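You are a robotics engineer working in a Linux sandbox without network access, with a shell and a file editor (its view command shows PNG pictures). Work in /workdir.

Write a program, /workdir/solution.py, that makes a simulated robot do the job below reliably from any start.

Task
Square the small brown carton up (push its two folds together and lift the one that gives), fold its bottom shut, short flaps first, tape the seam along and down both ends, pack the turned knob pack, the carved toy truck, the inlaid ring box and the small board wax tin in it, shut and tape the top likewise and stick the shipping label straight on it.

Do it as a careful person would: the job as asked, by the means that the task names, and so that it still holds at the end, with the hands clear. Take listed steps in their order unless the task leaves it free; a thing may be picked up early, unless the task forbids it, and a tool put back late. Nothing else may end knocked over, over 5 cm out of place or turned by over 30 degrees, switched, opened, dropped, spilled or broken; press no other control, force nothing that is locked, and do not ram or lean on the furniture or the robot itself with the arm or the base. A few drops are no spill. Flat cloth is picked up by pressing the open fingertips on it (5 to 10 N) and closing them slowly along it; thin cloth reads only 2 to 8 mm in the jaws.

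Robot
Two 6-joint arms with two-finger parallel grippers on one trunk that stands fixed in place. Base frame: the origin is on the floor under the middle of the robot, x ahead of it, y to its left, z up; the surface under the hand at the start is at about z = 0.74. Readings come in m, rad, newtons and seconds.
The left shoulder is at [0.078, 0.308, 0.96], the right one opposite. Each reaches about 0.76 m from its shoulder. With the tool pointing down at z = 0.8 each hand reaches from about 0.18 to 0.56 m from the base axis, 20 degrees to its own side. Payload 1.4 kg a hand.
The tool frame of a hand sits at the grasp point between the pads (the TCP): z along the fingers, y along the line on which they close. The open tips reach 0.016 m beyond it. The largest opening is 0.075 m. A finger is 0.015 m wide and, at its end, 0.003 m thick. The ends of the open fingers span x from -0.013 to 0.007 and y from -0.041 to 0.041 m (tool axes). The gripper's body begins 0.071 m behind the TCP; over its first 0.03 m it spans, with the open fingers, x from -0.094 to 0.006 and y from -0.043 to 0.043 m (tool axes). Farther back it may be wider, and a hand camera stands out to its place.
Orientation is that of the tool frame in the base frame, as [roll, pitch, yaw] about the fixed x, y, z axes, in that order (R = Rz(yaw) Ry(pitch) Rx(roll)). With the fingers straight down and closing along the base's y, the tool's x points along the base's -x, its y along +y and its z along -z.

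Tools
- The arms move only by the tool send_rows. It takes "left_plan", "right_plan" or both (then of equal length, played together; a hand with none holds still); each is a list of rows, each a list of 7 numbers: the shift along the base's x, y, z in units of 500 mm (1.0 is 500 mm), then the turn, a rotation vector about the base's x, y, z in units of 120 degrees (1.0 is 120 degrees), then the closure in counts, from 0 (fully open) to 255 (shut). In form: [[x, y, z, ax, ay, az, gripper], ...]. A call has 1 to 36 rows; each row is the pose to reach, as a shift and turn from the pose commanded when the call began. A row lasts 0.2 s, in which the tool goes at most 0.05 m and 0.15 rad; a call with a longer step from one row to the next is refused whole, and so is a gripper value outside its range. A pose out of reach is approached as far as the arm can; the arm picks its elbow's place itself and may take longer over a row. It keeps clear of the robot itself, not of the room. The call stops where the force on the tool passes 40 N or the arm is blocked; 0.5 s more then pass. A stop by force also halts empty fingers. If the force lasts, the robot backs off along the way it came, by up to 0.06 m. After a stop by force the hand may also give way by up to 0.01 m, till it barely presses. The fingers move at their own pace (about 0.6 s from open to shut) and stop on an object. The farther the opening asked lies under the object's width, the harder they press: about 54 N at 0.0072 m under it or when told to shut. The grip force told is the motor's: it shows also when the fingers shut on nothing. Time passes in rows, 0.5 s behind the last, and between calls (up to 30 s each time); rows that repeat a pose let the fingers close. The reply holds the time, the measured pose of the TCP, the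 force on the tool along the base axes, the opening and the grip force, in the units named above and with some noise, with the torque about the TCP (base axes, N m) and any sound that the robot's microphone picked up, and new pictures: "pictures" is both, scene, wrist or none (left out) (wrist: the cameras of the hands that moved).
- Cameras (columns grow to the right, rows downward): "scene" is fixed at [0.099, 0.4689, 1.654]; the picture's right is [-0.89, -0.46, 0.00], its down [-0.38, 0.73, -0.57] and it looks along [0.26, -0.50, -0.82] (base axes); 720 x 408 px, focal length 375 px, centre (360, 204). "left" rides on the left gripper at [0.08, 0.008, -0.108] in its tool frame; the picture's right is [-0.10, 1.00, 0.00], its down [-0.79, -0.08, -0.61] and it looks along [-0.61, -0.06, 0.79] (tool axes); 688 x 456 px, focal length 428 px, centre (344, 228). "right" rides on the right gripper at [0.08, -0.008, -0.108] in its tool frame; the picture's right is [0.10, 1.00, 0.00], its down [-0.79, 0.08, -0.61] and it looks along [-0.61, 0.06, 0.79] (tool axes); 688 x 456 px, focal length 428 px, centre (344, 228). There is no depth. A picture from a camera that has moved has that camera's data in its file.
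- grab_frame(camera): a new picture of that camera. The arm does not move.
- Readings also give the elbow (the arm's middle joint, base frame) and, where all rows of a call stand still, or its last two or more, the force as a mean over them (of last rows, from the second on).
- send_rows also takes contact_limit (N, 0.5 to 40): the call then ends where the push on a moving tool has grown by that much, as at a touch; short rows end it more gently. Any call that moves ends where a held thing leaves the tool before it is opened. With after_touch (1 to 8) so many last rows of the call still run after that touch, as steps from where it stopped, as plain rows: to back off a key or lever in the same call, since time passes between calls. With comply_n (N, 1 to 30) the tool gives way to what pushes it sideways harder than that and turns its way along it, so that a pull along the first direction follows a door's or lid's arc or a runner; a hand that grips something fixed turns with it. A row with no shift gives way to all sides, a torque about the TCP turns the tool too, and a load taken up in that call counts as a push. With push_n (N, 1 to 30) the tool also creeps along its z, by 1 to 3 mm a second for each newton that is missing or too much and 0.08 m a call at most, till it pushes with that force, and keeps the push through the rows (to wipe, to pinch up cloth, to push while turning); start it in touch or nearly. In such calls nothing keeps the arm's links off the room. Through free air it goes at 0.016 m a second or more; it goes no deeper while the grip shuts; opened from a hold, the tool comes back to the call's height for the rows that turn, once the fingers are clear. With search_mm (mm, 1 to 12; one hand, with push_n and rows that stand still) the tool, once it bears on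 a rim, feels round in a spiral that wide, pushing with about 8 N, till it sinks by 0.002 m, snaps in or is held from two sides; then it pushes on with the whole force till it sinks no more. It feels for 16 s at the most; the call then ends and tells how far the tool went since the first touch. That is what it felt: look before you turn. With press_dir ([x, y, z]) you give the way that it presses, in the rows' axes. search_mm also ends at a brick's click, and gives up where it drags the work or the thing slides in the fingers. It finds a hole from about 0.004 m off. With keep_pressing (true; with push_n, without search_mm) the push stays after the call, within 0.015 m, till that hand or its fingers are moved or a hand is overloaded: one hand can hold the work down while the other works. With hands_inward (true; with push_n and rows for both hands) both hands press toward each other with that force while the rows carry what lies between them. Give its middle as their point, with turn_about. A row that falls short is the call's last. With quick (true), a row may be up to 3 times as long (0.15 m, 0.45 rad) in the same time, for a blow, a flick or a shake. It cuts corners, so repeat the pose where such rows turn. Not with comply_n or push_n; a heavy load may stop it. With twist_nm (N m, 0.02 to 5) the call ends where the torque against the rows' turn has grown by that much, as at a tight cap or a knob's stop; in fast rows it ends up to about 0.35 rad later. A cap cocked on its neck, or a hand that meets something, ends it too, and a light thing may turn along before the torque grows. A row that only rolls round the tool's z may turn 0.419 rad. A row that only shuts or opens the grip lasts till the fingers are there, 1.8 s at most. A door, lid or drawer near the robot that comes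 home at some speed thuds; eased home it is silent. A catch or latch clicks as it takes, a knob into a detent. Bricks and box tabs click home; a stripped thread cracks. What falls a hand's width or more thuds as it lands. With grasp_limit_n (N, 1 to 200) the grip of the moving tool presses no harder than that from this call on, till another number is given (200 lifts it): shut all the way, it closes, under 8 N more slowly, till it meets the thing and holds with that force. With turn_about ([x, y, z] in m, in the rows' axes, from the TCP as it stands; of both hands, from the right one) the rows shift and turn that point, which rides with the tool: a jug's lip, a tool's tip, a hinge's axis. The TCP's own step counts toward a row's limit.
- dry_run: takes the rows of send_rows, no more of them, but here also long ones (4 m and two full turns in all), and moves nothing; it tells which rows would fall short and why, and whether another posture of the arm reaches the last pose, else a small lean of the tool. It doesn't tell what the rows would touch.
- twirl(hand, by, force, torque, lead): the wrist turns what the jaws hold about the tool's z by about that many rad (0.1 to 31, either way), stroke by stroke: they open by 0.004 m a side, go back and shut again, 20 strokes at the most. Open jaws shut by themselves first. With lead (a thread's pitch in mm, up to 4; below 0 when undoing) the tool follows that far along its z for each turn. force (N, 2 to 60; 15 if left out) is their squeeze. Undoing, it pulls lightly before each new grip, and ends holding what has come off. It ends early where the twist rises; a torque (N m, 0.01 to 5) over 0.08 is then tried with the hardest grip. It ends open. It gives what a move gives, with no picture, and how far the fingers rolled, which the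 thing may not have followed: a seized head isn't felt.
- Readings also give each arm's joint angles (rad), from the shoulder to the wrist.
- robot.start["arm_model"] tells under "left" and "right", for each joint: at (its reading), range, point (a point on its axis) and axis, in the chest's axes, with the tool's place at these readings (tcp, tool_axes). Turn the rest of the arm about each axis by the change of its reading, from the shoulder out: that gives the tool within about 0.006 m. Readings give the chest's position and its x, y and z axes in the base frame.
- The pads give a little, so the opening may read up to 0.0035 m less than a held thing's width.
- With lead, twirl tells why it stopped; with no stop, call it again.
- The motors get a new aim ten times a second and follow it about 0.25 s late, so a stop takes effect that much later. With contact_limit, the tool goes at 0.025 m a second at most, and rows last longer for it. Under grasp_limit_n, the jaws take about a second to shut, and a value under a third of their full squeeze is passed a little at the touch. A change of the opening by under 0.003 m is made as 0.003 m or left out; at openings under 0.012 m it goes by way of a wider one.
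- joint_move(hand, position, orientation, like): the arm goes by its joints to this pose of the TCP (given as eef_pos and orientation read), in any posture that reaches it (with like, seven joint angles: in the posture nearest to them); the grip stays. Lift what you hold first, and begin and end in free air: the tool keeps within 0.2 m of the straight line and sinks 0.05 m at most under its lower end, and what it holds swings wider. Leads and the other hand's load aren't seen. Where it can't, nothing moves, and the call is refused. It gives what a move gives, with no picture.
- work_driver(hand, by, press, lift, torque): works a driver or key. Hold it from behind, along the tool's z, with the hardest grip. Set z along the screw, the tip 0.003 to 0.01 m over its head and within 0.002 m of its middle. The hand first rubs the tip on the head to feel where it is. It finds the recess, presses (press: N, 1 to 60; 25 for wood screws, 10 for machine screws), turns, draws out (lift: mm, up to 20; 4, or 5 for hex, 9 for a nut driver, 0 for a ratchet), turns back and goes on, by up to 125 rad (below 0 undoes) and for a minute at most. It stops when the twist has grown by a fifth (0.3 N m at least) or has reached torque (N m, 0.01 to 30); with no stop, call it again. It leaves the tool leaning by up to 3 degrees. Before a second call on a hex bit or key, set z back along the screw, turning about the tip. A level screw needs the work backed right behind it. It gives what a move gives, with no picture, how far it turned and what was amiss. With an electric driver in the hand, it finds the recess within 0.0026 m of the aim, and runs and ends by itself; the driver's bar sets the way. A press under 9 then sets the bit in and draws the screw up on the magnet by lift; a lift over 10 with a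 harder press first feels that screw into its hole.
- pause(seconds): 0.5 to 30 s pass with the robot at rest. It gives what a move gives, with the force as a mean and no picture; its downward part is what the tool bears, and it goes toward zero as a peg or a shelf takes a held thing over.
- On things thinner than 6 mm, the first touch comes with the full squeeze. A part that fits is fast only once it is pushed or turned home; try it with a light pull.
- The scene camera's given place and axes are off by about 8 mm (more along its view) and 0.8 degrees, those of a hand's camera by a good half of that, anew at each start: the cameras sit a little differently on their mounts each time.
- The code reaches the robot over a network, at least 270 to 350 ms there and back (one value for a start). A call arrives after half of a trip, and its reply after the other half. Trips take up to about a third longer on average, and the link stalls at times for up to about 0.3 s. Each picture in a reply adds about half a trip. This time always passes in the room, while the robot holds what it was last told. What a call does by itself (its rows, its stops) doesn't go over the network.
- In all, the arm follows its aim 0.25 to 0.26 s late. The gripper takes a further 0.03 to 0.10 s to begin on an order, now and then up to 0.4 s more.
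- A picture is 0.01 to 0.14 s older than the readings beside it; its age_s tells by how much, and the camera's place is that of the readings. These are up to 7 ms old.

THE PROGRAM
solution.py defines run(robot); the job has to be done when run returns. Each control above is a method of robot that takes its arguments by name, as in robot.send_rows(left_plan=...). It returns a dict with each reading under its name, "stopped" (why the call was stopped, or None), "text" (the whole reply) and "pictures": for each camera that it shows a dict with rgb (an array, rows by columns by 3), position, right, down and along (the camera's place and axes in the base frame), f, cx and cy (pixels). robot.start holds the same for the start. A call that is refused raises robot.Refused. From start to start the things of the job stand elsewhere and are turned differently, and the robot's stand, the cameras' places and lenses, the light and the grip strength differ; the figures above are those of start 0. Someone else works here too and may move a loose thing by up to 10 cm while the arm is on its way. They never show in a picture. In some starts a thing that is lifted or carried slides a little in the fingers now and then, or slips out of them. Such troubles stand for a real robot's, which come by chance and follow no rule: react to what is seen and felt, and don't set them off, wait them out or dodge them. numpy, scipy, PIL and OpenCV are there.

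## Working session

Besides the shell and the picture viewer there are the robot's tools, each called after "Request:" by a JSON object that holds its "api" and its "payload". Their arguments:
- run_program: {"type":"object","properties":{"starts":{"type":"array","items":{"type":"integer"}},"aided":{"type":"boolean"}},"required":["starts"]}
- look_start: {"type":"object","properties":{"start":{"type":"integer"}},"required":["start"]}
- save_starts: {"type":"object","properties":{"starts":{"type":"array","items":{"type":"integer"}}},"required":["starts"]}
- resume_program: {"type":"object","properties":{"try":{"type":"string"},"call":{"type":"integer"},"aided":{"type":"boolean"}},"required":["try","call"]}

Start 0 reads:
time_s: 0.0
left_eef_pos: [0.2872, 0.4251, 0.9889]
left_orientation: [3.129, -0.005, -3.138]
left_wrist_force: [0.3, -0.8, 0.3]
left_wrist_torque: [0.0, -0.01, -0.04]
left_finger_gap: 0.0751
left_grip_force: 0.2
left_joint angles: [-0.424, 0.101, 0.0, 1.686, 1.354, 1.585, -0.421]
left_elbow: [0.1018, 0.3191, 1.223]
right_eef_pos: [0.3307, -0.2145, 0.9785]
right_orientation: [3.136, -0.002, -3.142]
right_wrist_force: [-0.3, 0.4, 0.4]
right_wrist_torque: [0.05, 0.03, 0.0]
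right_finger_gap: 0.0751
right_grip_force: 0.0
right_joint angles: [0.262, 0.206, 0.0, 1.604, 1.332, 1.564, 0.262]
right_elbow: [0.1312, -0.2809, 1.2179]
chest position: [-0.0001, 0.0002, 0.9598]
chest axes: [[1.0, 0.0, 0.0], [0.0, 1.0, 0.0], [0.0, 0.0, 1.0]]
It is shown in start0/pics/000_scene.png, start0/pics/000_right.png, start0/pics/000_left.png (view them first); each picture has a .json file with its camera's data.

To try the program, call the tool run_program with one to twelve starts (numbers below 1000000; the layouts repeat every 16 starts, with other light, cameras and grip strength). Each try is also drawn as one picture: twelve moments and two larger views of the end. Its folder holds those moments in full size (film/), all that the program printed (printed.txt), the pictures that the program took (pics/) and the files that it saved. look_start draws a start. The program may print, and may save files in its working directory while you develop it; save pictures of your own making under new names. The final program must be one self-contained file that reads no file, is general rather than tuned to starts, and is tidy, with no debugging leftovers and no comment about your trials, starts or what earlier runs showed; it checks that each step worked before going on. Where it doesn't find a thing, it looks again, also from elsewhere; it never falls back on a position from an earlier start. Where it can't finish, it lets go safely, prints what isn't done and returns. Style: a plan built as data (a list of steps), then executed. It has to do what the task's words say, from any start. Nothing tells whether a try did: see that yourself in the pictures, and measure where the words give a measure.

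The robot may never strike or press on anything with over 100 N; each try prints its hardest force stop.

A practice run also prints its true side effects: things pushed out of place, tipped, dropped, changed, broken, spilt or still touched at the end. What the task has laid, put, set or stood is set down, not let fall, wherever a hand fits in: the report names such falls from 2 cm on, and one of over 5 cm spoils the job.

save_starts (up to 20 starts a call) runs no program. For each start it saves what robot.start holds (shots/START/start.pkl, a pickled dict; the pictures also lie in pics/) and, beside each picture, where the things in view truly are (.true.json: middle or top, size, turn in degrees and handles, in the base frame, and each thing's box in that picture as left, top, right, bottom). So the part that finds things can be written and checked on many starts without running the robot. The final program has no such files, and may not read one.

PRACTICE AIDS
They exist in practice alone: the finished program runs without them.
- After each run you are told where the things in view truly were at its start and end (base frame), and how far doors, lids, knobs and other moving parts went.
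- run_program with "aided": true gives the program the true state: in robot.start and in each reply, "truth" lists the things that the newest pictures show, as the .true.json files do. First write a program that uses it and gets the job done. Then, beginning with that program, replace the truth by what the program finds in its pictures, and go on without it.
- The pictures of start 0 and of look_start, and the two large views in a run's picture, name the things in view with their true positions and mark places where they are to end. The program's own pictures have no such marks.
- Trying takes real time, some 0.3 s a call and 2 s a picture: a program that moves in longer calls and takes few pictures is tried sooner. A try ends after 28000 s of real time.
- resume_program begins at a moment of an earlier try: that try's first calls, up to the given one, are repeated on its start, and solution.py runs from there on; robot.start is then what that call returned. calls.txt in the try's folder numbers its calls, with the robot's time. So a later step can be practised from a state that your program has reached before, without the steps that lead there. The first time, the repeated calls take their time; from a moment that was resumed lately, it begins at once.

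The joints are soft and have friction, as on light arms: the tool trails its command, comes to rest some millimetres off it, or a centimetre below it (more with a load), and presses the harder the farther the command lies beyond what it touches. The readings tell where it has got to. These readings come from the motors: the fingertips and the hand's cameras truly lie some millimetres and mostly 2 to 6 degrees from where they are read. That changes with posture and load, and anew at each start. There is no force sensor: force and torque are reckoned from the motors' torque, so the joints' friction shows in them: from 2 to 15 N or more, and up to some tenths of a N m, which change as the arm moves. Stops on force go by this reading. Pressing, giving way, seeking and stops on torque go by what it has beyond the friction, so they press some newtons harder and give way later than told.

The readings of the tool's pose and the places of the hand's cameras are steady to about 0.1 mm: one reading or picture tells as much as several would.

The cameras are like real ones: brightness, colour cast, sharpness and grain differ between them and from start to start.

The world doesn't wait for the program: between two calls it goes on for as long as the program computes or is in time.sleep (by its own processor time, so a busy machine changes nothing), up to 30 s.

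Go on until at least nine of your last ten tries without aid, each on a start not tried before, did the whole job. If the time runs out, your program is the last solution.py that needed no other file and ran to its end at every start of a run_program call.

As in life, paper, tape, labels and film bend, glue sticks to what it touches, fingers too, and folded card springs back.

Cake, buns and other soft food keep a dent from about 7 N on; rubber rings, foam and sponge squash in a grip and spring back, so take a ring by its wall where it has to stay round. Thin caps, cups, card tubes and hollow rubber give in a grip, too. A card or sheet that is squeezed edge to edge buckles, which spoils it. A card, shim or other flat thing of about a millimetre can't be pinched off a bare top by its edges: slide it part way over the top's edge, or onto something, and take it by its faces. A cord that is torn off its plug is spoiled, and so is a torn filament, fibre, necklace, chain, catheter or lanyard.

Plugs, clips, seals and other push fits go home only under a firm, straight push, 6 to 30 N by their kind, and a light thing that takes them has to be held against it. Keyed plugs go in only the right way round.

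```bash
cd /workdir; ls -laR . | head -50; cat start0/pics/*.json; nproc; free -g; python3 -V
```

```text
.:
total 16
drwxr-xr-x  4 agent agent 4096 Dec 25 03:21 .
drwxr-xr-x 22 root  root  4096 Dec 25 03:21 ..
drwxr-xr-x  2 agent agent 4096 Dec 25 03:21 pics
drwxr-xr-x  3 agent agent 4096 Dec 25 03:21 start0

./pics:
total 8
drwxr-xr-x 2 agent agent 4096 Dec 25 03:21 .
drwxr-xr-x 4 agent agent 4096 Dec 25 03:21 ..

./start0:
total 12
drwxr-xr-x 3 agent agent 4096 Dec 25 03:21 .
drwxr-xr-x 4 agent agent 4096 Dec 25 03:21 ..
drwxr-xr-x 2 agent agent 4096 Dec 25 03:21 pics

./start0/pics:
total 1208
drwxr-xr-x 2 agent agent   4096 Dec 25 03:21 .
drwxr-xr-x 3 agent agent   4096 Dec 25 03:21 ..
-rw-r--r-- 1 agent agent    196 Jan  1  1970 000_left.json
-rw-r--r-- 1 agent agent 295323 Jan  1  1970 000_left.png
-rw-r--r-- 1 agent agent    194 Jan  1  1970 000_right.json
-rw-r--r-- 1 agent agent 466837 Jan  1  1970 000_right.png
-rw-r--r-- 1 agent agent    195 Jan  1  1970 000_scene.json
-rw-r--r-- 1 agent agent 450199 Jan  1  1970 000_scene.png
{"position": [0.208, 0.4308, 1.097], "right": [0.0934, 0.9956, 0.0107], "down": [0.7921, -0.0808, 0.6051], "along": [0.6033, -0.048, -0.7961], "f": 428.3, "cx": 344.0, "cy": 228.0, "age_s": 0.049}{"position": [0.2521, -0.223, 1.0868], "right": [-0.0977, 0.9952, 0.005], "down": [0.789, 0.0744, 0.61], "along": [0.6067, 0.0635, -0.7924], "f": 428.3, "cx": 344.0, "cy": 228.0, "age_s": 0.032}{"position": [0.099, 0.4689, 1.654], "right": [-0.8858, -0.4641, 0.0], "down": [-0.382, 0.7291, -0.5678], "along": [0.2636, -0.503, -0.8231], "f": 374.8, "cx": 360.0, "cy": 204.0, "age_s": 0.092}2
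               total        used        free      shared  buff/cache   available
Mem:               3           0           3           0           0           3
Swap:              0           0           0
Python 3.13.15
```

View /workdir/start0/pics/000_scene.png

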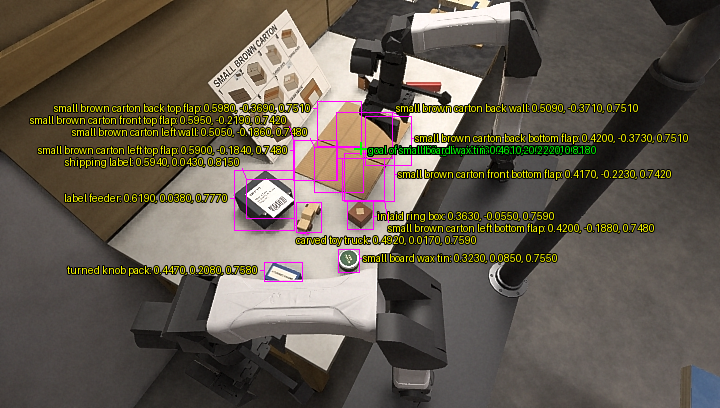

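View /workdir/start0/pics/000_right.png

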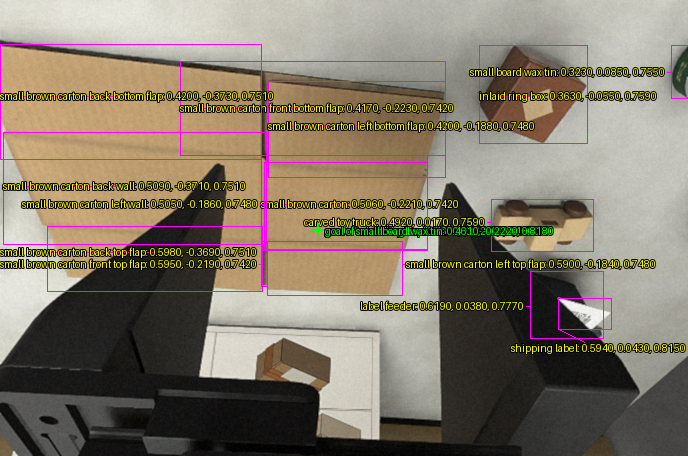

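View /workdir/start0/pics/000_left.png

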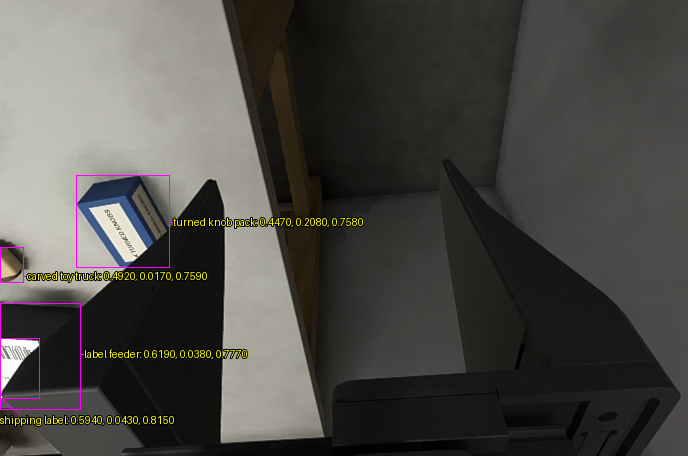

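Request:
{"api": "save_starts", "payload": {"starts": [0,1,2,3,4,5,6,7,8,9,10,11,12,13,14,15]}}

```text
shots/0: start.pkl, pics/000_scene.true.json, pics/000_right.true.json, pics/000_left.true.json
shots/1: start.pkl, pics/000_scene.true.json, pics/000_right.true.json, pics/000_left.true.json
shots/2: start.pkl, pics/000_scene.true.json, pics/000_right.true.json, pics/000_left.true.json
shots/3: start.pkl, pics/000_scene.true.json, pics/000_right.true.json, pics/000_left.true.json
shots/4: start.pkl, pics/000_scene.true.json, pics/000_right.true.json, pics/000_left.true.json
shots/5: start.pkl, pics/000_scene.true.json, pics/000_right.true.json, pics/000_left.true.json
shots/6: start.pkl, pics/000_scene.true.json, pics/000_right.true.json, pics/000_left.true.json
shots/7: start.pkl, pics/000_scene.true.json, pics/000_right.true.json, pics/000_left.true.json
shots/8: start.pkl, pics/000_scene.true.json, pics/000_right.true.json, pics/000_left.true.json
shots/9: start.pkl, pics/000_scene.true.json, pics/000_right.true.json, pics/000_left.true.json
shots/10: start.pkl, pics/000_scene.true.json, pics/000_right.true.json, pics/000_left.true.json
shots/11: start.pkl, pics/000_scene.true.json, pics/000_right.true.json, pics/000_left.true.json
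shots/12: start.pkl, pics/000_scene.true.json, pics/000_right.true.json, pics/000_left.true.json
shots/13: start.pkl, pics/000_scene.true.json, pics/000_right.true.json, pics/000_left.true.json
shots/14: start.pkl, pics/000_scene.true.json, pics/000_right.true.json, pics/000_left.true.json
shots/15: start.pkl, pics/000_scene.true.json, pics/000_right.true.json, pics/000_left.true.json
```

```bash
cd /workdir; ls shots/0 shots/0/pics; cat shots/0/pics/000_scene.true.json; echo; python3 -c "
import pickle
d=pickle.load(open('shots/0/start.pkl','rb'))
for k,v in d.items():
    if k=='pictures':
        for c,p in v.items(): print(c,{a:(b if a!='rgb' else b.shape) for a,b in p.items()})
    else: print(k,v)
"; pip list 2>/dev/null
```

```text
shots/0:
pics
start.pkl

shots/0/pics:
000_left.json
000_left.png
000_left.true.json
000_right.json
000_right.png
000_right.true.json
000_scene.json
000_scene.png
000_scene.true.json
{"time_s": 0.0, "things": [{"name": "small brown carton", "centre": [0.506, -0.221, 0.742], "size": [0.22, 0.101, 0.004], "yaw": -89.0, "tilt": 0, "foot_top_z": [0.74, 0.743]}, {"name": "turned knob pack", "centre": [0.447, 0.208, 0.758], "size": [0.08, 0.048, 0.036], "yaw": -175.0, "tilt": 0, "foot_top_z": [0.74, 0.776], "box": [264, 262, 302, 281]}, {"name": "small brown carton inside", "top": [0.461, -0.222, 0.818], "size": [0.208, 0.138], "yaw": -89.0}, {"name": "carved toy truck", "centre": [0.492, 0.017, 0.759], "size": [0.092, 0.044, 0.038], "yaw": 97.0, "tilt": 0, "foot_top_z": [0.74, 0.778], "box": [296, 202, 321, 232]}, {"name": "inlaid ring box", "centre": [0.363, -0.055, 0.759], "size": [0.052, 0.052, 0.038], "yaw": -13.0, "tilt": 0, "foot_top_z": [0.74, 0.778], "box": [347, 201, 373, 229]}, {"name": "small board wax tin", "centre": [0.323, 0.085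, 0.755], "size": [0.056, 0.056, 0.03], "yaw": -37.0, "tilt": 0, "foot_top_z": [0.74, 0.77], "box": [338, 249, 359, 272]}, {"name": "shipping label", "centre": [0.594, 0.043, 0.815], "size": [0.076, 0.114, 0.0], "yaw": -102.0, "tilt": 0, "foot_top_z": [0.814, 0.816], "box": [246, 179, 294, 218]}, {"name": "small brown carton left bottom flap", "centre": [0.42, -0.188, 0.748], "handles": [[0.391, -0.212, 0.749]], "moves": "turns", "axis": [0.02, -1.0, 0.03], "pivot": [0.458, -0.187, 0.748], "now": 0.0, "shut_open": [90.0, 0.0], "box": [342, 158, 384, 200]}, {"name": "small brown carton front bottom flap", "centre": [0.417, -0.223, 0.742], "handles": [[0.386, -0.188, 0.742]], "moves": "turns", "axis": [-0.02, 1.0, 0.0], "pivot": [0.455, -0.222, 0.742], "now": 0.0, "shut_open": [90.0, 0.0], "box": [344, 153, 394, 201]}, {"name": "small brown carton left wall", "centre": [0.505, -0.186, 0.748], "moves": "turns", "axis": [-1.0, -0.02, 0.0], "pivot": [0.507, -0.261, 0.749], "now": 2.0, "shut_open": [90.0, 0.0], "box": [314, 147, 363, 192]}, {"name": "small brown carton back bottom flap", "centre": [0.42, -0.373, 0.751], "handles": [[0.391, -0.409, 0.751]], "moves": "turns", "axis": [0.02, -1.0, 0.0], "pivot": [0.459, -0.372, 0.751], "now": 0.0, "shut_open": [90.0, 0.0], "box": [365, 116, 411, 165]}, {"name": "small brown carton back wall", "centre": [0.509, -0.371, 0.751], "moves": "turns", "axis": [-1.0, -0.02, 0.0], "pivot": [0.512, -0.481, 0.749], "now": 178.0, "shut_open": [90.0, 0.0], "box": [336, 112, 392, 158]}, {"name": "small brown carton left top flap", "centre": [0.59, -0.184, 0.748], "handles": [[0.62, -0.183, 0.748]], "moves": "turns", "axis": [-0.02, 1.0, -0.03], "pivot": [0.552, -0.185, 0.748], "now": 0.0, "shut_open": [90.0, 0.0], "box": [294, 140, 337, 180]},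 {"name": "small brown carton front top flap", "centre": [0.595, -0.219, 0.742], "handles": [[0.624, -0.218, 0.742]], "moves": "turns", "axis": [0.02, -1.0, 0.0], "pivot": [0.556, -0.22, 0.742], "now": 0.0, "shut_open": [90.0, 0.0], "box": [293, 140, 336, 180]}, {"name": "small brown carton back top flap", "centre": [0.598, -0.369, 0.751], "handles": [[0.628, -0.368, 0.751]], "moves": "turns", "axis": [-0.02, 1.0, 0.0], "pivot": [0.56, -0.37, 0.751], "now": 0.0, "shut_open": [90.0, 0.0], "box": [317, 101, 361, 146]}, {"name": "label feeder", "centre": [0.619, 0.038, 0.777], "size": [0.12, 0.118, 0.075], "yaw": -102.0, "tilt": 0, "foot_top_z": [0.74, 0.815], "box": [234, 170, 294, 230]}]}
stopped None
text time_s: 0.0
left_eef_pos: [0.2872, 0.4251, 0.9889]
left_orientation: [3.129, -0.005, -3.138]
left_wrist_force: [0.3, -0.8, 0.3]
left_wrist_torque: [0.0, -0.01, -0.04]
left_finger_gap: 0.0751
left_grip_force: 0.2
left_joint angles: [-0.424, 0.101, 0.0, 1.686, 1.354, 1.585, -0.421]
left_elbow: [0.1018, 0.3191, 1.223]
right_eef_pos: [0.3307, -0.2145, 0.9785]
right_orientation: [3.136, -0.002, -3.142]
right_wrist_force: [-0.3, 0.4, 0.4]
right_wrist_torque: [0.05, 0.03, 0.0]
right_finger_gap: 0.0751
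right_grip_force: 0.0
right_joint angles: [0.262, 0.206, 0.0, 1.604, 1.332, 1.564, 0.262]
right_elbow: [0.1312, -0.2809, 1.2179]
chest position: [-0.0001, 0.0002, 0.9598]
chest axes: [[1.0, 0.0, 0.0], [0.0, 1.0, 0.0], [0.0, 0.0, 1.0]]
time_s 0.0
left_eef_pos [0.2872, 0.4251, 0.9889]
left_orientation [3.129, -0.005, -3.138]
left_wrist_force [0.3, -0.8, 0.3]
left_wrist_torque [0.0, -0.01, -0.04]
left_finger_gap 0.0751
left_grip_force 0.2
left_joint angles [-0.424, 0.101, 0.0, 1.686, 1.354, 1.585, -0.421]
left_elbow [0.1018, 0.3191, 1.223]
right_eef_pos [0.3307, -0.2145, 0.9785]
right_orientation [3.136, -0.002, -3.142]
right_wrist_force [-0.3, 0.4, 0.4]
right_wrist_torque [0.05, 0.03, 0.0]
right_finger_gap 0.0751
right_grip_force 0.0
right_joint angles [0.262, 0.206, 0.0, 1.604, 1.332, 1.564, 0.262]
right_elbow [0.1312, -0.2809, 1.2179]
chest position [-0.0001, 0.0002, 0.9598]
chest axes [[1.0, 0.0, 0.0], [0.0, 1.0, 0.0], [0.0, 0.0, 1.0]]
scene {'position': array([0.099 , 0.4689, 1.654 ]), 'right': array([-0.8858, -0.4641,  0.    ]), 'down': array([-0.382 ,  0.7291, -0.5678]), 'along': array([ 0.2636, -0.503 , -0.8231]), 'f': 374.8, 'cx': 360.0, 'cy': 204.0, 'age_s': 0.092, 'rgb': (408, 720, 3)}
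right {'position': array([ 0.2521, -0.223 ,  1.0868]), 'right': array([-0.0977,  0.9952,  0.005 ]), 'down': array([0.789 , 0.0744, 0.61  ]), 'along': array([ 0.6067,  0.0635, -0.7924]), 'f': 428.3, 'cx': 344.0, 'cy': 228.0, 'age_s': 0.032, 'rgb': (456, 688, 3)}
left {'position': array([0.208 , 0.4308, 1.097 ]), 'right': array([0.0934, 0.9956, 0.0107]), 'down': array([ 0.7921, -0.0808,  0.6051]), 'along': array([ 0.6033, -0.048 , -0.7961]), 'f': 428.3, 'cx': 344.0, 'cy': 228.0, 'age_s': 0.049, 'rgb': (456, 688, 3)}
arm_model {'left': {'at': [-0.42499, 0.10053, 0.0, 1.68616, 1.35525, 1.58476, -0.42062], 'range': [[-2.58309, 3.01942], [-1.53589, 2.05949], [0.0, 0.0], [0.03491, 3.05433], [-1.53589, 1.53589], [0.03491, 3.10669], [-2.05949, 2.05949]], 'point': [[0.06, 0.3, -0.0409], [0.0782, 0.3082, 0.0], [0.0782, 0.3082, 0.0], [0.1024, 0.3191, 0.2627], [0.3321, 0.4231, 0.2688], [0.3681, 0.4394, 0.1948], [0.3319, 0.4236, 0.1595]], 'axis': [[0.0, 0.0, -1.0], [-0.4122, 0.9111, 0.0], [0.0, 0.0, 0.0], [-0.4122, 0.9111, 0.0], [-0.4122, 0.9111, 0.0], [0.9111, 0.4122, -0.0003], [0.006, -0.0126, 0.9999]], 'slides': [False, False, False, False, False, False, False], 'tcp': [0.2871, 0.425, 0.0288], 'tool_axes': [[-1.0, -0.0043, 0.006], [-0.0042, 0.9999, 0.0126], [-0.006, 0.0126, -0.9999]]}, 'right': {'at': [0.26197, 0.2056, 0.0, 1.60413, 1.33169, 1.56469, 0.2618], 'range': [[-2.58309, 3.01942], [-1.53589, 2.05949], [0.0, 0.0], [0.03491, 3.05433], [-1.53589, 1.53589], [0.03491, 3.10669], [-2.05949, 2.05949]], 'point': [[0.06, -0.3, -0.0409], [0.0793, -0.2948, 0.0], [0.0793, -0.2948, 0.0], [0.1314, -0.2808, 0.2584], [0.375, -0.2155, 0.2587], [0.4132, -0.2053, 0.1848], [0.375, -0.2153, 0.1494]], 'axis': [[0.0, 0.0, 1.0], [-0.2591, 0.9659, 0.0], [0.0, 0.0, 0.0], [-0.2591, 0.9659, 0.0], [-0.2591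, 0.9659, 0.0], [-0.9659, -0.2591, -0.0002], [-0.0014, 0.006, -1.0]], 'slides': [False, False, False, False, False, False, False], 'tcp': [0.3308, -0.2145, 0.0185], 'tool_axes': [[-1.0, -0.0003, 0.0014], [-0.0003, 1.0, 0.006], [-0.0014, 0.006, -1.0]]}}
```

```bash
cd /workdir; python3 -c "
from PIL import Image
im=Image.open('shots/0/pics/000_scene.png'); im.crop((180,0,520,300)).resize((1360,1200),Image.LANCZOS).save('pics/a.png')
ims=[Image.open(f'shots/{i}/pics/000_scene.png') for i in range(16)]
for k in range(2):
    W=Image.new('RGB',(720*2,408*4))
    for i in range(8): W.paste(ims[i+8*k],((i%2)*720,(i//2)*408))
    W.save(f'pics/all{k}.png')
"
```

```text
(no output)
```

View /workdir/pics/a.png

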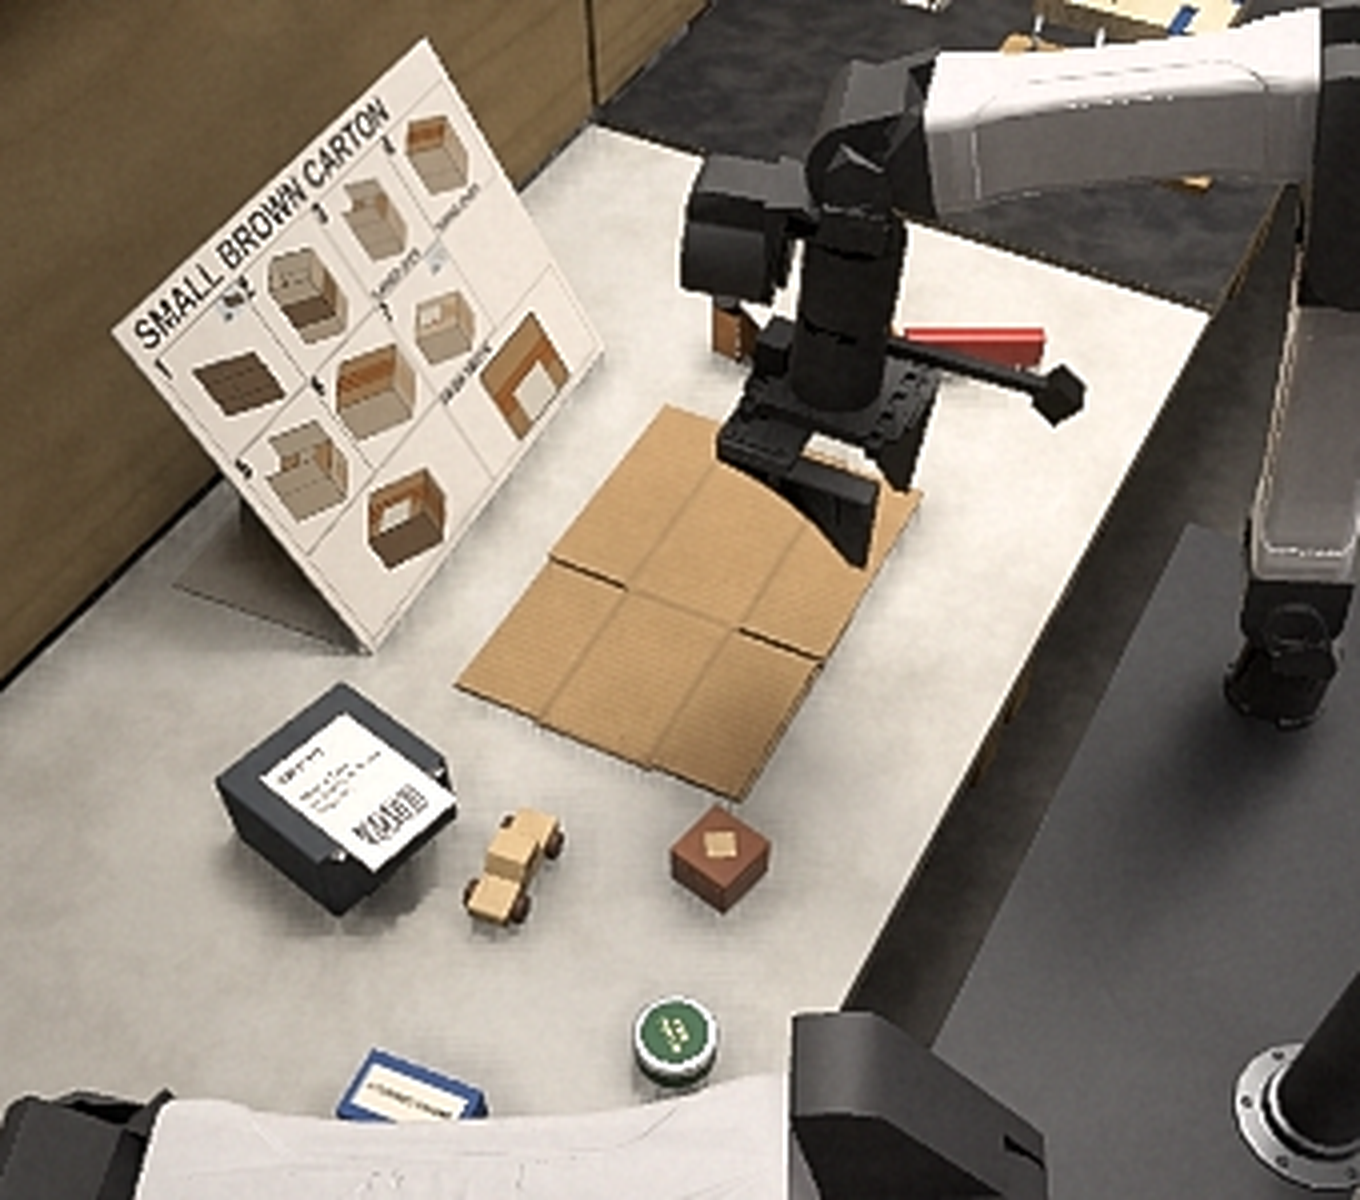

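View /workdir/pics/all0.png

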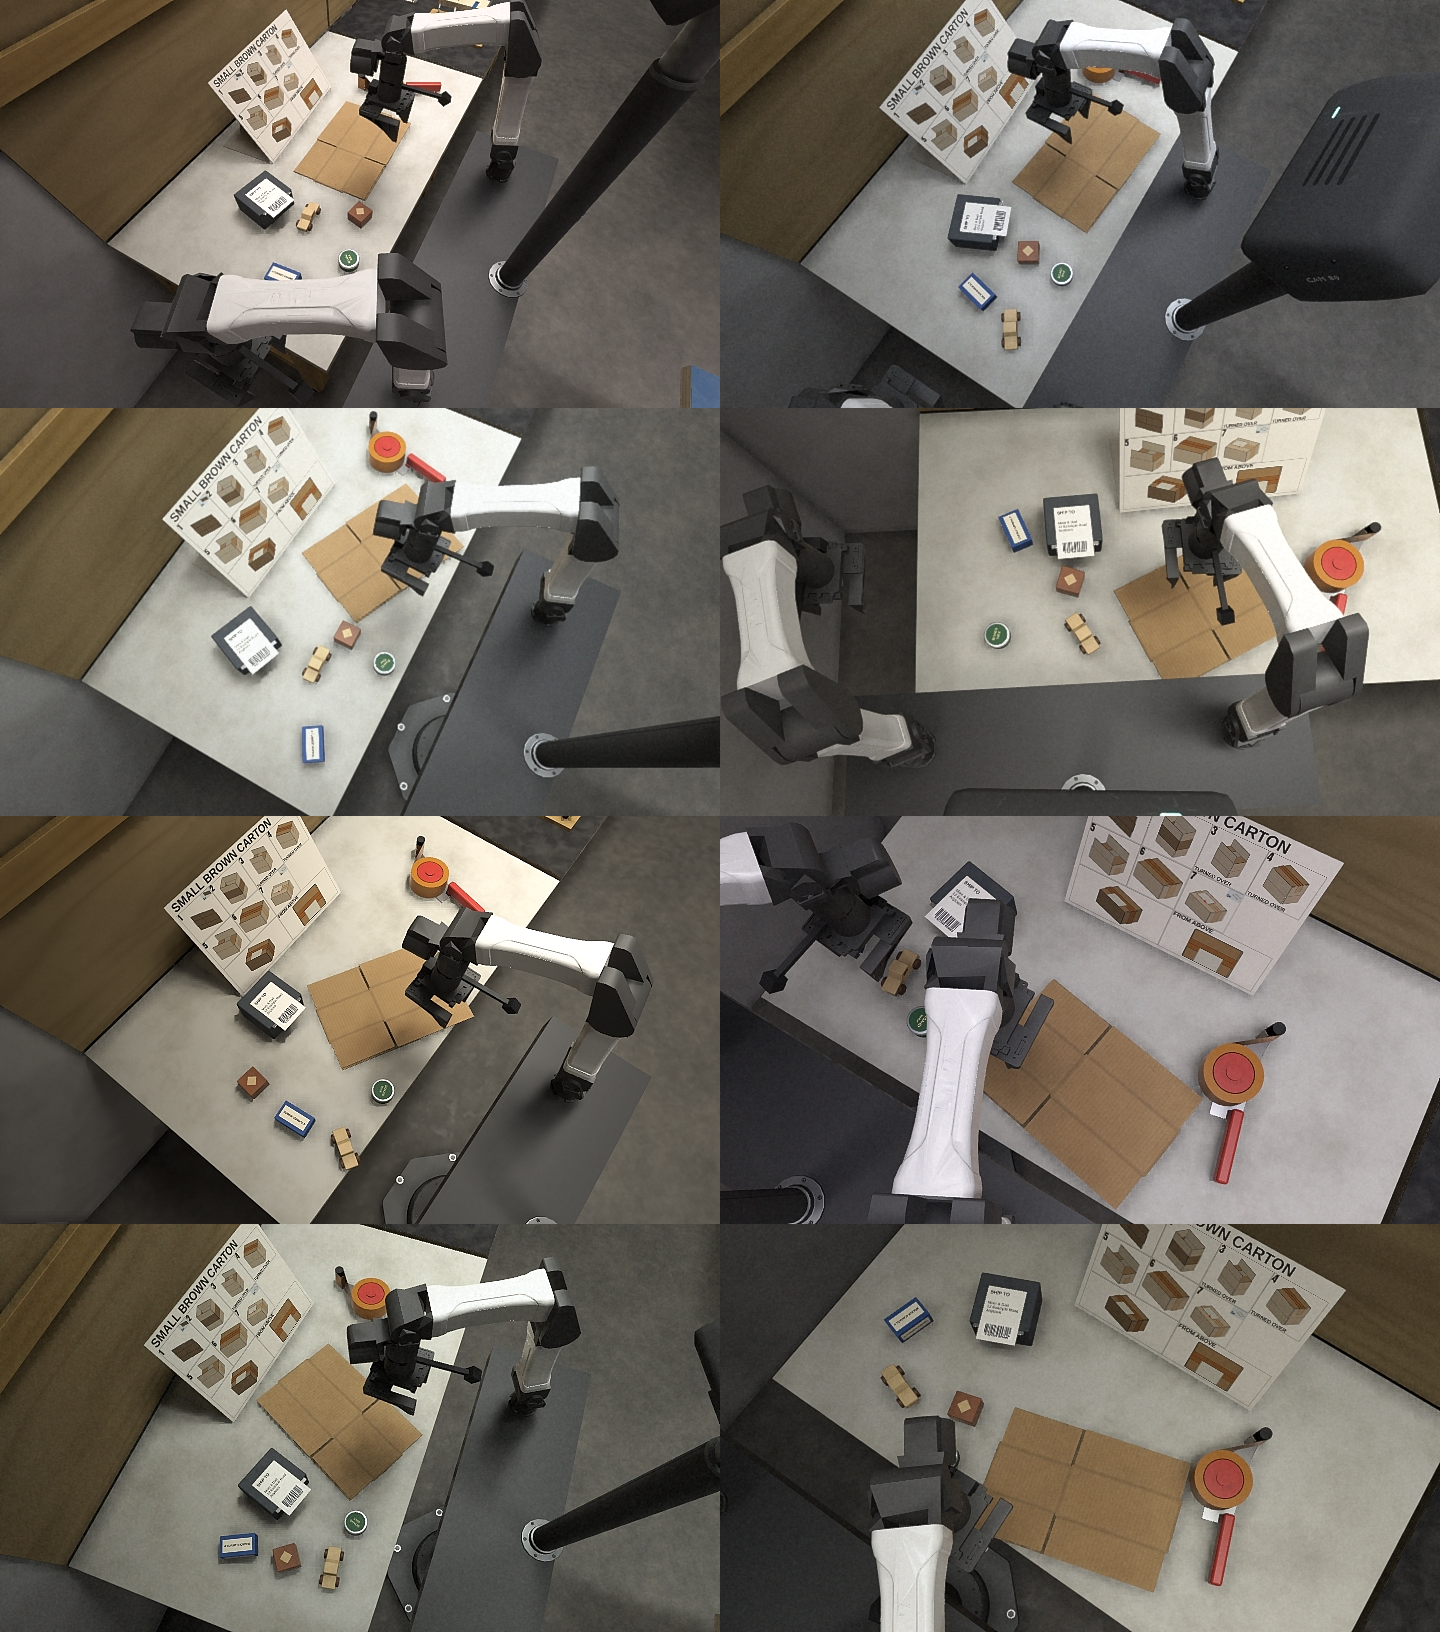

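View /workdir/pics/all1.png

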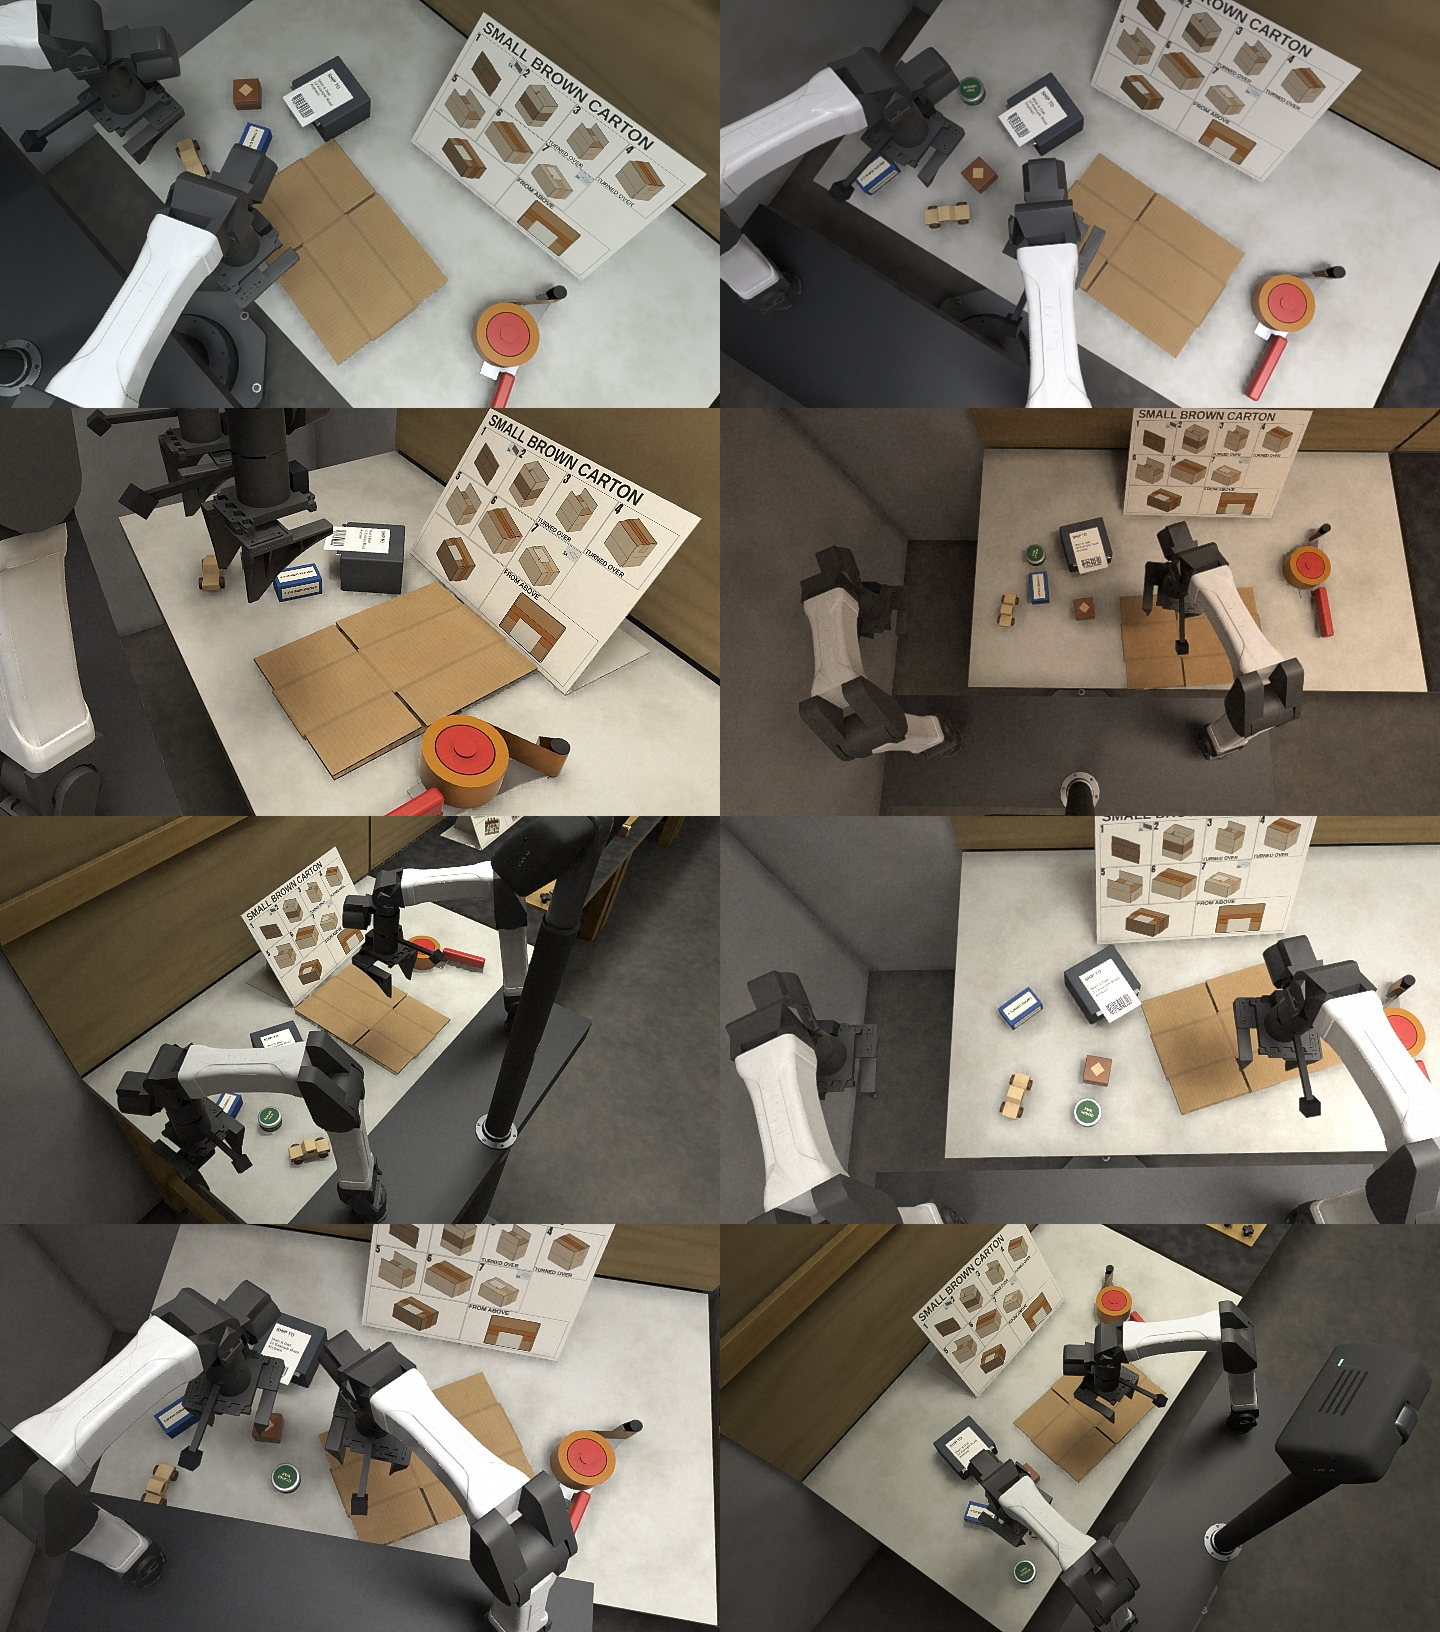

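```bash
cd /workdir; python3 -c "
import json,pickle
for i in range(16):
    T={}
    for c in ['scene','left','right']:
        for t in json.load(open(f'shots/{i}/pics/000_{c}.true.json'))['things']:
            T[t['name']]=t
    d=pickle.load(open(f'shots/{i}/start.pkl','rb'))
    print('---',i,d['left_eef_pos'],d['right_eef_pos'],d['chest position'],d['pictures']['scene']['position'],d['pictures']['scene']['f'])
    for n,t in T.items():
        if 'flap' in n or 'wall' in n or 'inside' in n: continue
        print('  ',n,t.get('centre'),t.get('size'),t.get('yaw'),t.get('handles',''),t.get('tilt'))
"

```

```text
--- 0 [0.2872, 0.4251, 0.9889] [0.3307, -0.2145, 0.9785] [-0.0001, 0.0002, 0.9598] [0.099  0.4689 1.654 ] 374.8
   small brown carton [0.506, -0.221, 0.742] [0.22, 0.101, 0.004] -89.0  0
   turned knob pack [0.447, 0.208, 0.758] [0.08, 0.048, 0.036] -175.0  0
   carved toy truck [0.492, 0.017, 0.759] [0.092, 0.044, 0.038] 97.0  0
   inlaid ring box [0.363, -0.055, 0.759] [0.052, 0.052, 0.038] -13.0  0
   small board wax tin [0.323, 0.085, 0.755] [0.056, 0.056, 0.03] -37.0  0
   shipping label [0.594, 0.043, 0.815] [0.076, 0.114, 0.0] -102.0  0
   label feeder [0.619, 0.038, 0.777] [0.12, 0.118, 0.075] -102.0  0
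--- 1 [0.2851, 0.4265, 0.9518] [0.3677, -0.2441, 0.9552] [-0.0001, 0.0001, 0.9598] [0.1054 0.2013 1.7952] 424.7
   turned knob pack [0.403, 0.174, 0.758] [0.08, 0.048, 0.036] 168.0  0
   carved toy truck [0.285, 0.207, 0.759] [0.092, 0.044, 0.038] 125.0  0
   inlaid ring box [0.349, 0.029, 0.759] [0.052, 0.052, 0.038] 31.0  0
   small board wax tin [0.249, 0.034, 0.755] [0.056, 0.056, 0.03] -74.0  0
   shipping label [0.474, 0.021, 0.815] [0.076, 0.114, 0.0] -66.0  0
   label feeder [0.497, 0.031, 0.777] [0.12, 0.118, 0.075] -66.0  0
   carton leaflet [0.714, -0.252, 0.873] [0.42, 0.193, 0.265] -86.0  0
--- 2 [0.2913, 0.4185, 0.9543] [0.3297, -0.2123, 0.9552] [-0.0001, 0.0001, 0.9601] [0.2853 0.1946 1.825 ] 443.8
   small brown carton [0.523, -0.255, 0.742] [0.22, 0.101, 0.004] -116.0  0
   turned knob pack [0.403, 0.207, 0.758] [0.08, 0.048, 0.036] 122.0  0
   carved toy truck [0.49, 0.038, 0.759] [0.092, 0.044, 0.038] -88.0  0
   inlaid ring box [0.458, -0.061, 0.759] [0.052, 0.052, 0.038] 90.0  0
   small board wax tin [0.343, -0.04, 0.755] [0.056, 0.056, 0.03] 71.0  0
   shipping label [0.638, 0.081, 0.815] [0.076, 0.114, 0.0] -111.0  0
--- 3 [0.3009, 0.399, 0.9884] [0.3251, -0.2222, 0.9552] [-0.0, 0.0, 0.9598] [ 0.0848 -0.0083  1.8487] 518.1
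   turned knob pack [0.52, 0.119, 0.758] [0.08, 0.048, 0.036] -159.0  0
   carved toy truck [0.278, -0.017, 0.759] [0.092, 0.044, 0.038] 30.0  0
   inlaid ring box [0.394, 0.002, 0.759] [0.052, 0.052, 0.038] -19.0  0
   small board wax tin [0.284, 0.165, 0.755] [0.056, 0.056, 0.03] -17.0  0
   shipping label [0.488, -0.011, 0.815] [0.076, 0.114, 0.0] -88.0  0
   label feeder [0.514, -0.01, 0.777] [0.12, 0.118, 0.075] -88.0  0
   carton leaflet [0.665, -0.323, 0.873] [0.42, 0.193, 0.265] -87.0  0
--- 4 [0.288, 0.4297, 0.9541] [0.3445, -0.2588, 0.9554] [0.0, -0.0001, 0.9599] [0.2715 0.1606 1.8308] 460.8
   turned knob pack [0.507, 0.102, 0.758] [0.08, 0.048, 0.036] 6.0  0
   carved toy truck [0.375, 0.083, 0.759] [0.092, 0.044, 0.038] -32.0  0
   inlaid ring box [0.643, 0.096, 0.759] [0.052, 0.052, 0.038] 84.0  0
   small board wax tin [0.384, -0.074, 0.755] [0.056, 0.056, 0.03] 106.0  0
   shipping label [0.706, -0.079, 0.815] [0.076, 0.114, 0.0] -91.0  0
--- 5 [0.3141, 0.1092, 0.9555] [0.2909, -0.1633, 1.0174] [0.0, 0.0, 0.96] [ 0.207  -0.3477  1.7653] 551.1
   small brown carton [0.365, -0.21, 0.742] [0.22, 0.101, 0.004] -100.0  0
   turned knob pack [0.393, 0.264, 0.758] [0.08, 0.048, 0.036] 19.0  0
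   carved toy truck [0.366, 0.133, 0.759] [0.092, 0.044, 0.038] -175.0  0
   inlaid ring box [0.39, -0.049, 0.759] [0.052, 0.052, 0.038] 95.0  0
   small board wax tin [0.306, 0.038, 0.755] [0.056, 0.056, 0.03] 174.0  0
   shipping label [0.52, 0.082, 0.815] [0.076, 0.114, 0.0] -101.0  0
   label feeder [0.545, 0.077, 0.777] [0.12, 0.118, 0.075] -101.0  0
--- 6 [0.3251, 0.524, 0.9549] [0.2959, -0.1538, 1.0202] [-0.0001, -0.0, 0.9601] [0.2654 0.2728 1.8661] 471.7
   small brown carton [0.414, -0.129, 0.742] [0.22, 0.101, 0.004] -28.0  0
   turned knob pack [0.58, 0.222, 0.758] [0.08, 0.048, 0.036] -155.0  0
   carved toy truck [0.362, 0.194, 0.759] [0.092, 0.044, 0.038] -80.0  0
   inlaid ring box [0.465, 0.209, 0.759] [0.052, 0.052, 0.038] 36.0  0
   small board wax tin [0.345, 0.081, 0.755] [0.056, 0.056, 0.03] -18.0  0
   shipping label [0.529, 0.071, 0.815] [0.076, 0.114, 0.0] -108.0  0
   label feeder [0.554, 0.063, 0.777] [0.12, 0.118, 0.075] -108.0  0
--- 7 [0.2613, 0.4631, 1.0007] [0.252, -0.1024, 1.0202] [0.0, 0.0, 0.96] [ 0.326  -0.2642  1.7978] 549.9
   small brown carton [0.423, -0.136, 0.742] [0.22, 0.101, 0.004] -75.0  0
   turned knob pack [0.542, 0.285, 0.758] [0.08, 0.048, 0.036] -17.0  0
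   carved toy truck [0.421, 0.213, 0.759] [0.092, 0.044, 0.038] -109.0  0
   inlaid ring box [0.456, 0.074, 0.759] [0.052, 0.052, 0.038] -75.0  0
   small board wax tin [0.356, 0.052, 0.755] [0.056, 0.056, 0.03] -132.0  0
   shipping label [0.64, 0.112, 0.815] [0.076, 0.114, 0.0] -67.0  0
--- 8 [0.3142, 0.1102, 0.978] [0.2884, -0.1692, 0.9903] [0.0002, 0.0, 0.9602] [ 0.324  -0.4088  1.7729] 560.5
   turned knob pack [0.491, 0.068, 0.758] [0.08, 0.048, 0.036] -153.0  0
   carved toy truck [0.386, 0.133, 0.759] [0.092, 0.044, 0.038] -110.0  0
   inlaid ring box [0.56, 0.164, 0.759] [0.052, 0.052, 0.038] 139.0  0
   small board wax tin [0.309, -0.029, 0.755] [0.056, 0.056, 0.03] -174.0  0
   shipping label [0.639, 0.031, 0.815] [0.076, 0.114, 0.0] -102.0  0
   label feeder [0.665, 0.026, 0.777] [0.12, 0.118, 0.075] -102.0  0
--- 9 [0.3486, 0.1898, 0.9554] [0.3239, -0.0849, 0.9555] [-0.0001, 0.0001, 0.9601] [ 0.2986 -0.162   1.7738] 507.3
   small brown carton [0.464, -0.133, 0.742] [0.22, 0.101, 0.004] -95.0  0
   turned knob pack [0.32, 0.332, 0.758] [0.08, 0.048, 0.036] -18.0  0
   carved toy truck [0.323, 0.158, 0.759] [0.092, 0.044, 0.038] -51.0  0
   inlaid ring box [0.426, 0.146, 0.759] [0.052, 0.052, 0.038] -104.0  0
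   small board wax tin [0.573, 0.263, 0.755] [0.056, 0.056, 0.03] -50.0  0
   shipping label [0.575, 0.106, 0.815] [0.076, 0.114, 0.0] -115.0  0
   label feeder [0.599, 0.095, 0.777] [0.12, 0.118, 0.075] -115.0  0
--- 10 [0.3092, 0.1241, 0.9555] [0.3028, -0.1414, 0.9938] [-0.0, 0.0001, 0.9602] [ 0.1676 -0.6583  1.3835] 560.5
   small brown carton [0.448, -0.163, 0.742] [0.22, 0.101, 0.004] 2.0  0
   turned knob pack [0.471, 0.086, 0.758] [0.08, 0.048, 0.036] -10.0  0
   carved toy truck [0.35, 0.192, 0.759] [0.092, 0.044, 0.038] -113.0  0
   inlaid ring box [0.432, 0.17, 0.759] [0.052, 0.052, 0.038] 179.0  0
   small board wax tin [0.433, 0.332, 0.755] [0.056, 0.056, 0.03] -27.0  0
   shipping label [0.592, 0.081, 0.815] [0.076, 0.114, 0.0] -125.0  0
   label feeder [0.613, 0.066, 0.777] [0.12, 0.118, 0.075] -125.0  0
   red tape gun [0.459, -0.375, 0.769] [0.307, 0.125, 0.058] 2.0 [[0.366, -0.396, 0.769]] 0
--- 11 [0.2875, 0.4232, 0.9531] [0.3414, -0.1914, 0.9554] [-0.0, 0.0001, 0.9601] [ 0.133 -0.003  1.894] 442.8
   turned knob pack [0.455, 0.115, 0.758] [0.08, 0.048, 0.036] -174.0  0
   carved toy truck [0.394, 0.197, 0.759] [0.092, 0.044, 0.038] -9.0  0
   inlaid ring box [0.397, -0.007, 0.759] [0.052, 0.052, 0.038] 8.0  0
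   small board wax tin [0.55, 0.129, 0.755] [0.056, 0.056, 0.03] 169.0  0
   shipping label [0.543, -0.017, 0.815] [0.076, 0.114, 0.0] -75.0  0
   label feeder [0.568, -0.01, 0.777] [0.12, 0.118, 0.075] -75.0  0
--- 12 [0.27, 0.4555, 0.9997] [0.3088, -0.1296, 0.989] [0.0, -0.0001, 0.9601] [-0.2333  0.6745  1.8878] 560.5
   turned knob pack [0.512, 0.284, 0.758] [0.08, 0.048, 0.036] 112.0  0
   carved toy truck [0.283, 0.24, 0.759] [0.092, 0.044, 0.038] 55.0  0
   inlaid ring box [0.346, 0.079, 0.759] [0.052, 0.052, 0.038] -87.0  0
   small board wax tin [0.411, 0.236, 0.755] [0.056, 0.056, 0.03] -77.0  0
   shipping label [0.503, 0.093, 0.815] [0.076, 0.114, 0.0] -118.0  0
   label feeder [0.526, 0.081, 0.777] [0.12, 0.118, 0.075] -118.0  0
   red tape gun [0.429, -0.498, 0.769] [0.307, 0.125, 0.058] 14.0 [[0.343, -0.538, 0.769]] 0
--- 13 [0.2823, 0.4363, 0.9865] [0.3207, -0.2302, 0.9555] [-0.0001, 0.0002, 0.9602] [0.1372 0.0846 1.81  ] 525.0
   small brown carton [0.418, -0.194, 0.742] [0.22, 0.101, 0.004] -73.0  0
   turned knob pack [0.492, 0.197, 0.758] [0.08, 0.048, 0.036] -53.0  0
   carved toy truck [0.309, 0.204, 0.759] [0.092, 0.044, 0.038] 162.0  0
   inlaid ring box [0.356, 0.04, 0.759] [0.052, 0.052, 0.038] 169.0  0
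   small board wax tin [0.272, 0.062, 0.755] [0.056, 0.056, 0.03] 69.0  0
   shipping label [0.509, 0.012, 0.815] [0.076, 0.114, 0.0] -59.0  0
   label feeder [0.531, 0.025, 0.777] [0.12, 0.118, 0.075] -59.0  0
--- 14 [0.285, 0.1732, 0.9921] [0.2703, -0.0315, 0.956] [-0.0, 0.0001, 0.96] [ 0.0562 -0.0552  1.7788] 537.9
   small brown carton [0.316, -0.078, 0.742] [0.22, 0.101, 0.004] -58.0  0
   turned knob pack [0.352, 0.358, 0.758] [0.08, 0.048, 0.036] 138.0  0
   carved toy truck [0.207, 0.358, 0.759] [0.092, 0.044, 0.038] -7.0  0
   inlaid ring box [0.36, 0.177, 0.759] [0.052, 0.052, 0.038] 94.0  0
   small board wax tin [0.265, 0.121, 0.755] [0.056, 0.056, 0.03] 78.0  0
   shipping label [0.497, 0.173, 0.815] [0.076, 0.114, 0.0] -102.0  0
   label feeder [0.523, 0.168, 0.777] [0.12, 0.118, 0.075] -102.0  0
--- 15 [0.3237, 0.2281, 0.9554] [0.3139, -0.1129, 0.9556] [-0.0001, 0.0002, 0.96] [0.1198 0.3797 2.0693] 519.4
   small brown carton [0.437, -0.09, 0.742] [0.22, 0.101, 0.004] -100.0  0
   turned knob pack [0.485, 0.249, 0.758] [0.08, 0.048, 0.036] -161.0  0
   carved toy truck [0.359, 0.179, 0.759] [0.092, 0.044, 0.038] 120.0  0
   inlaid ring box [0.45, 0.106, 0.759] [0.052, 0.052, 0.038] -100.0  0
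   small board wax tin [0.312, 0.304, 0.755] [0.056, 0.056, 0.03] 66.0  0
   shipping label [0.597, 0.139, 0.815] [0.076, 0.114, 0.0] -103.0  0
   label feeder [0.622, 0.133, 0.777] [0.12, 0.118, 0.075] -103.0  0
```

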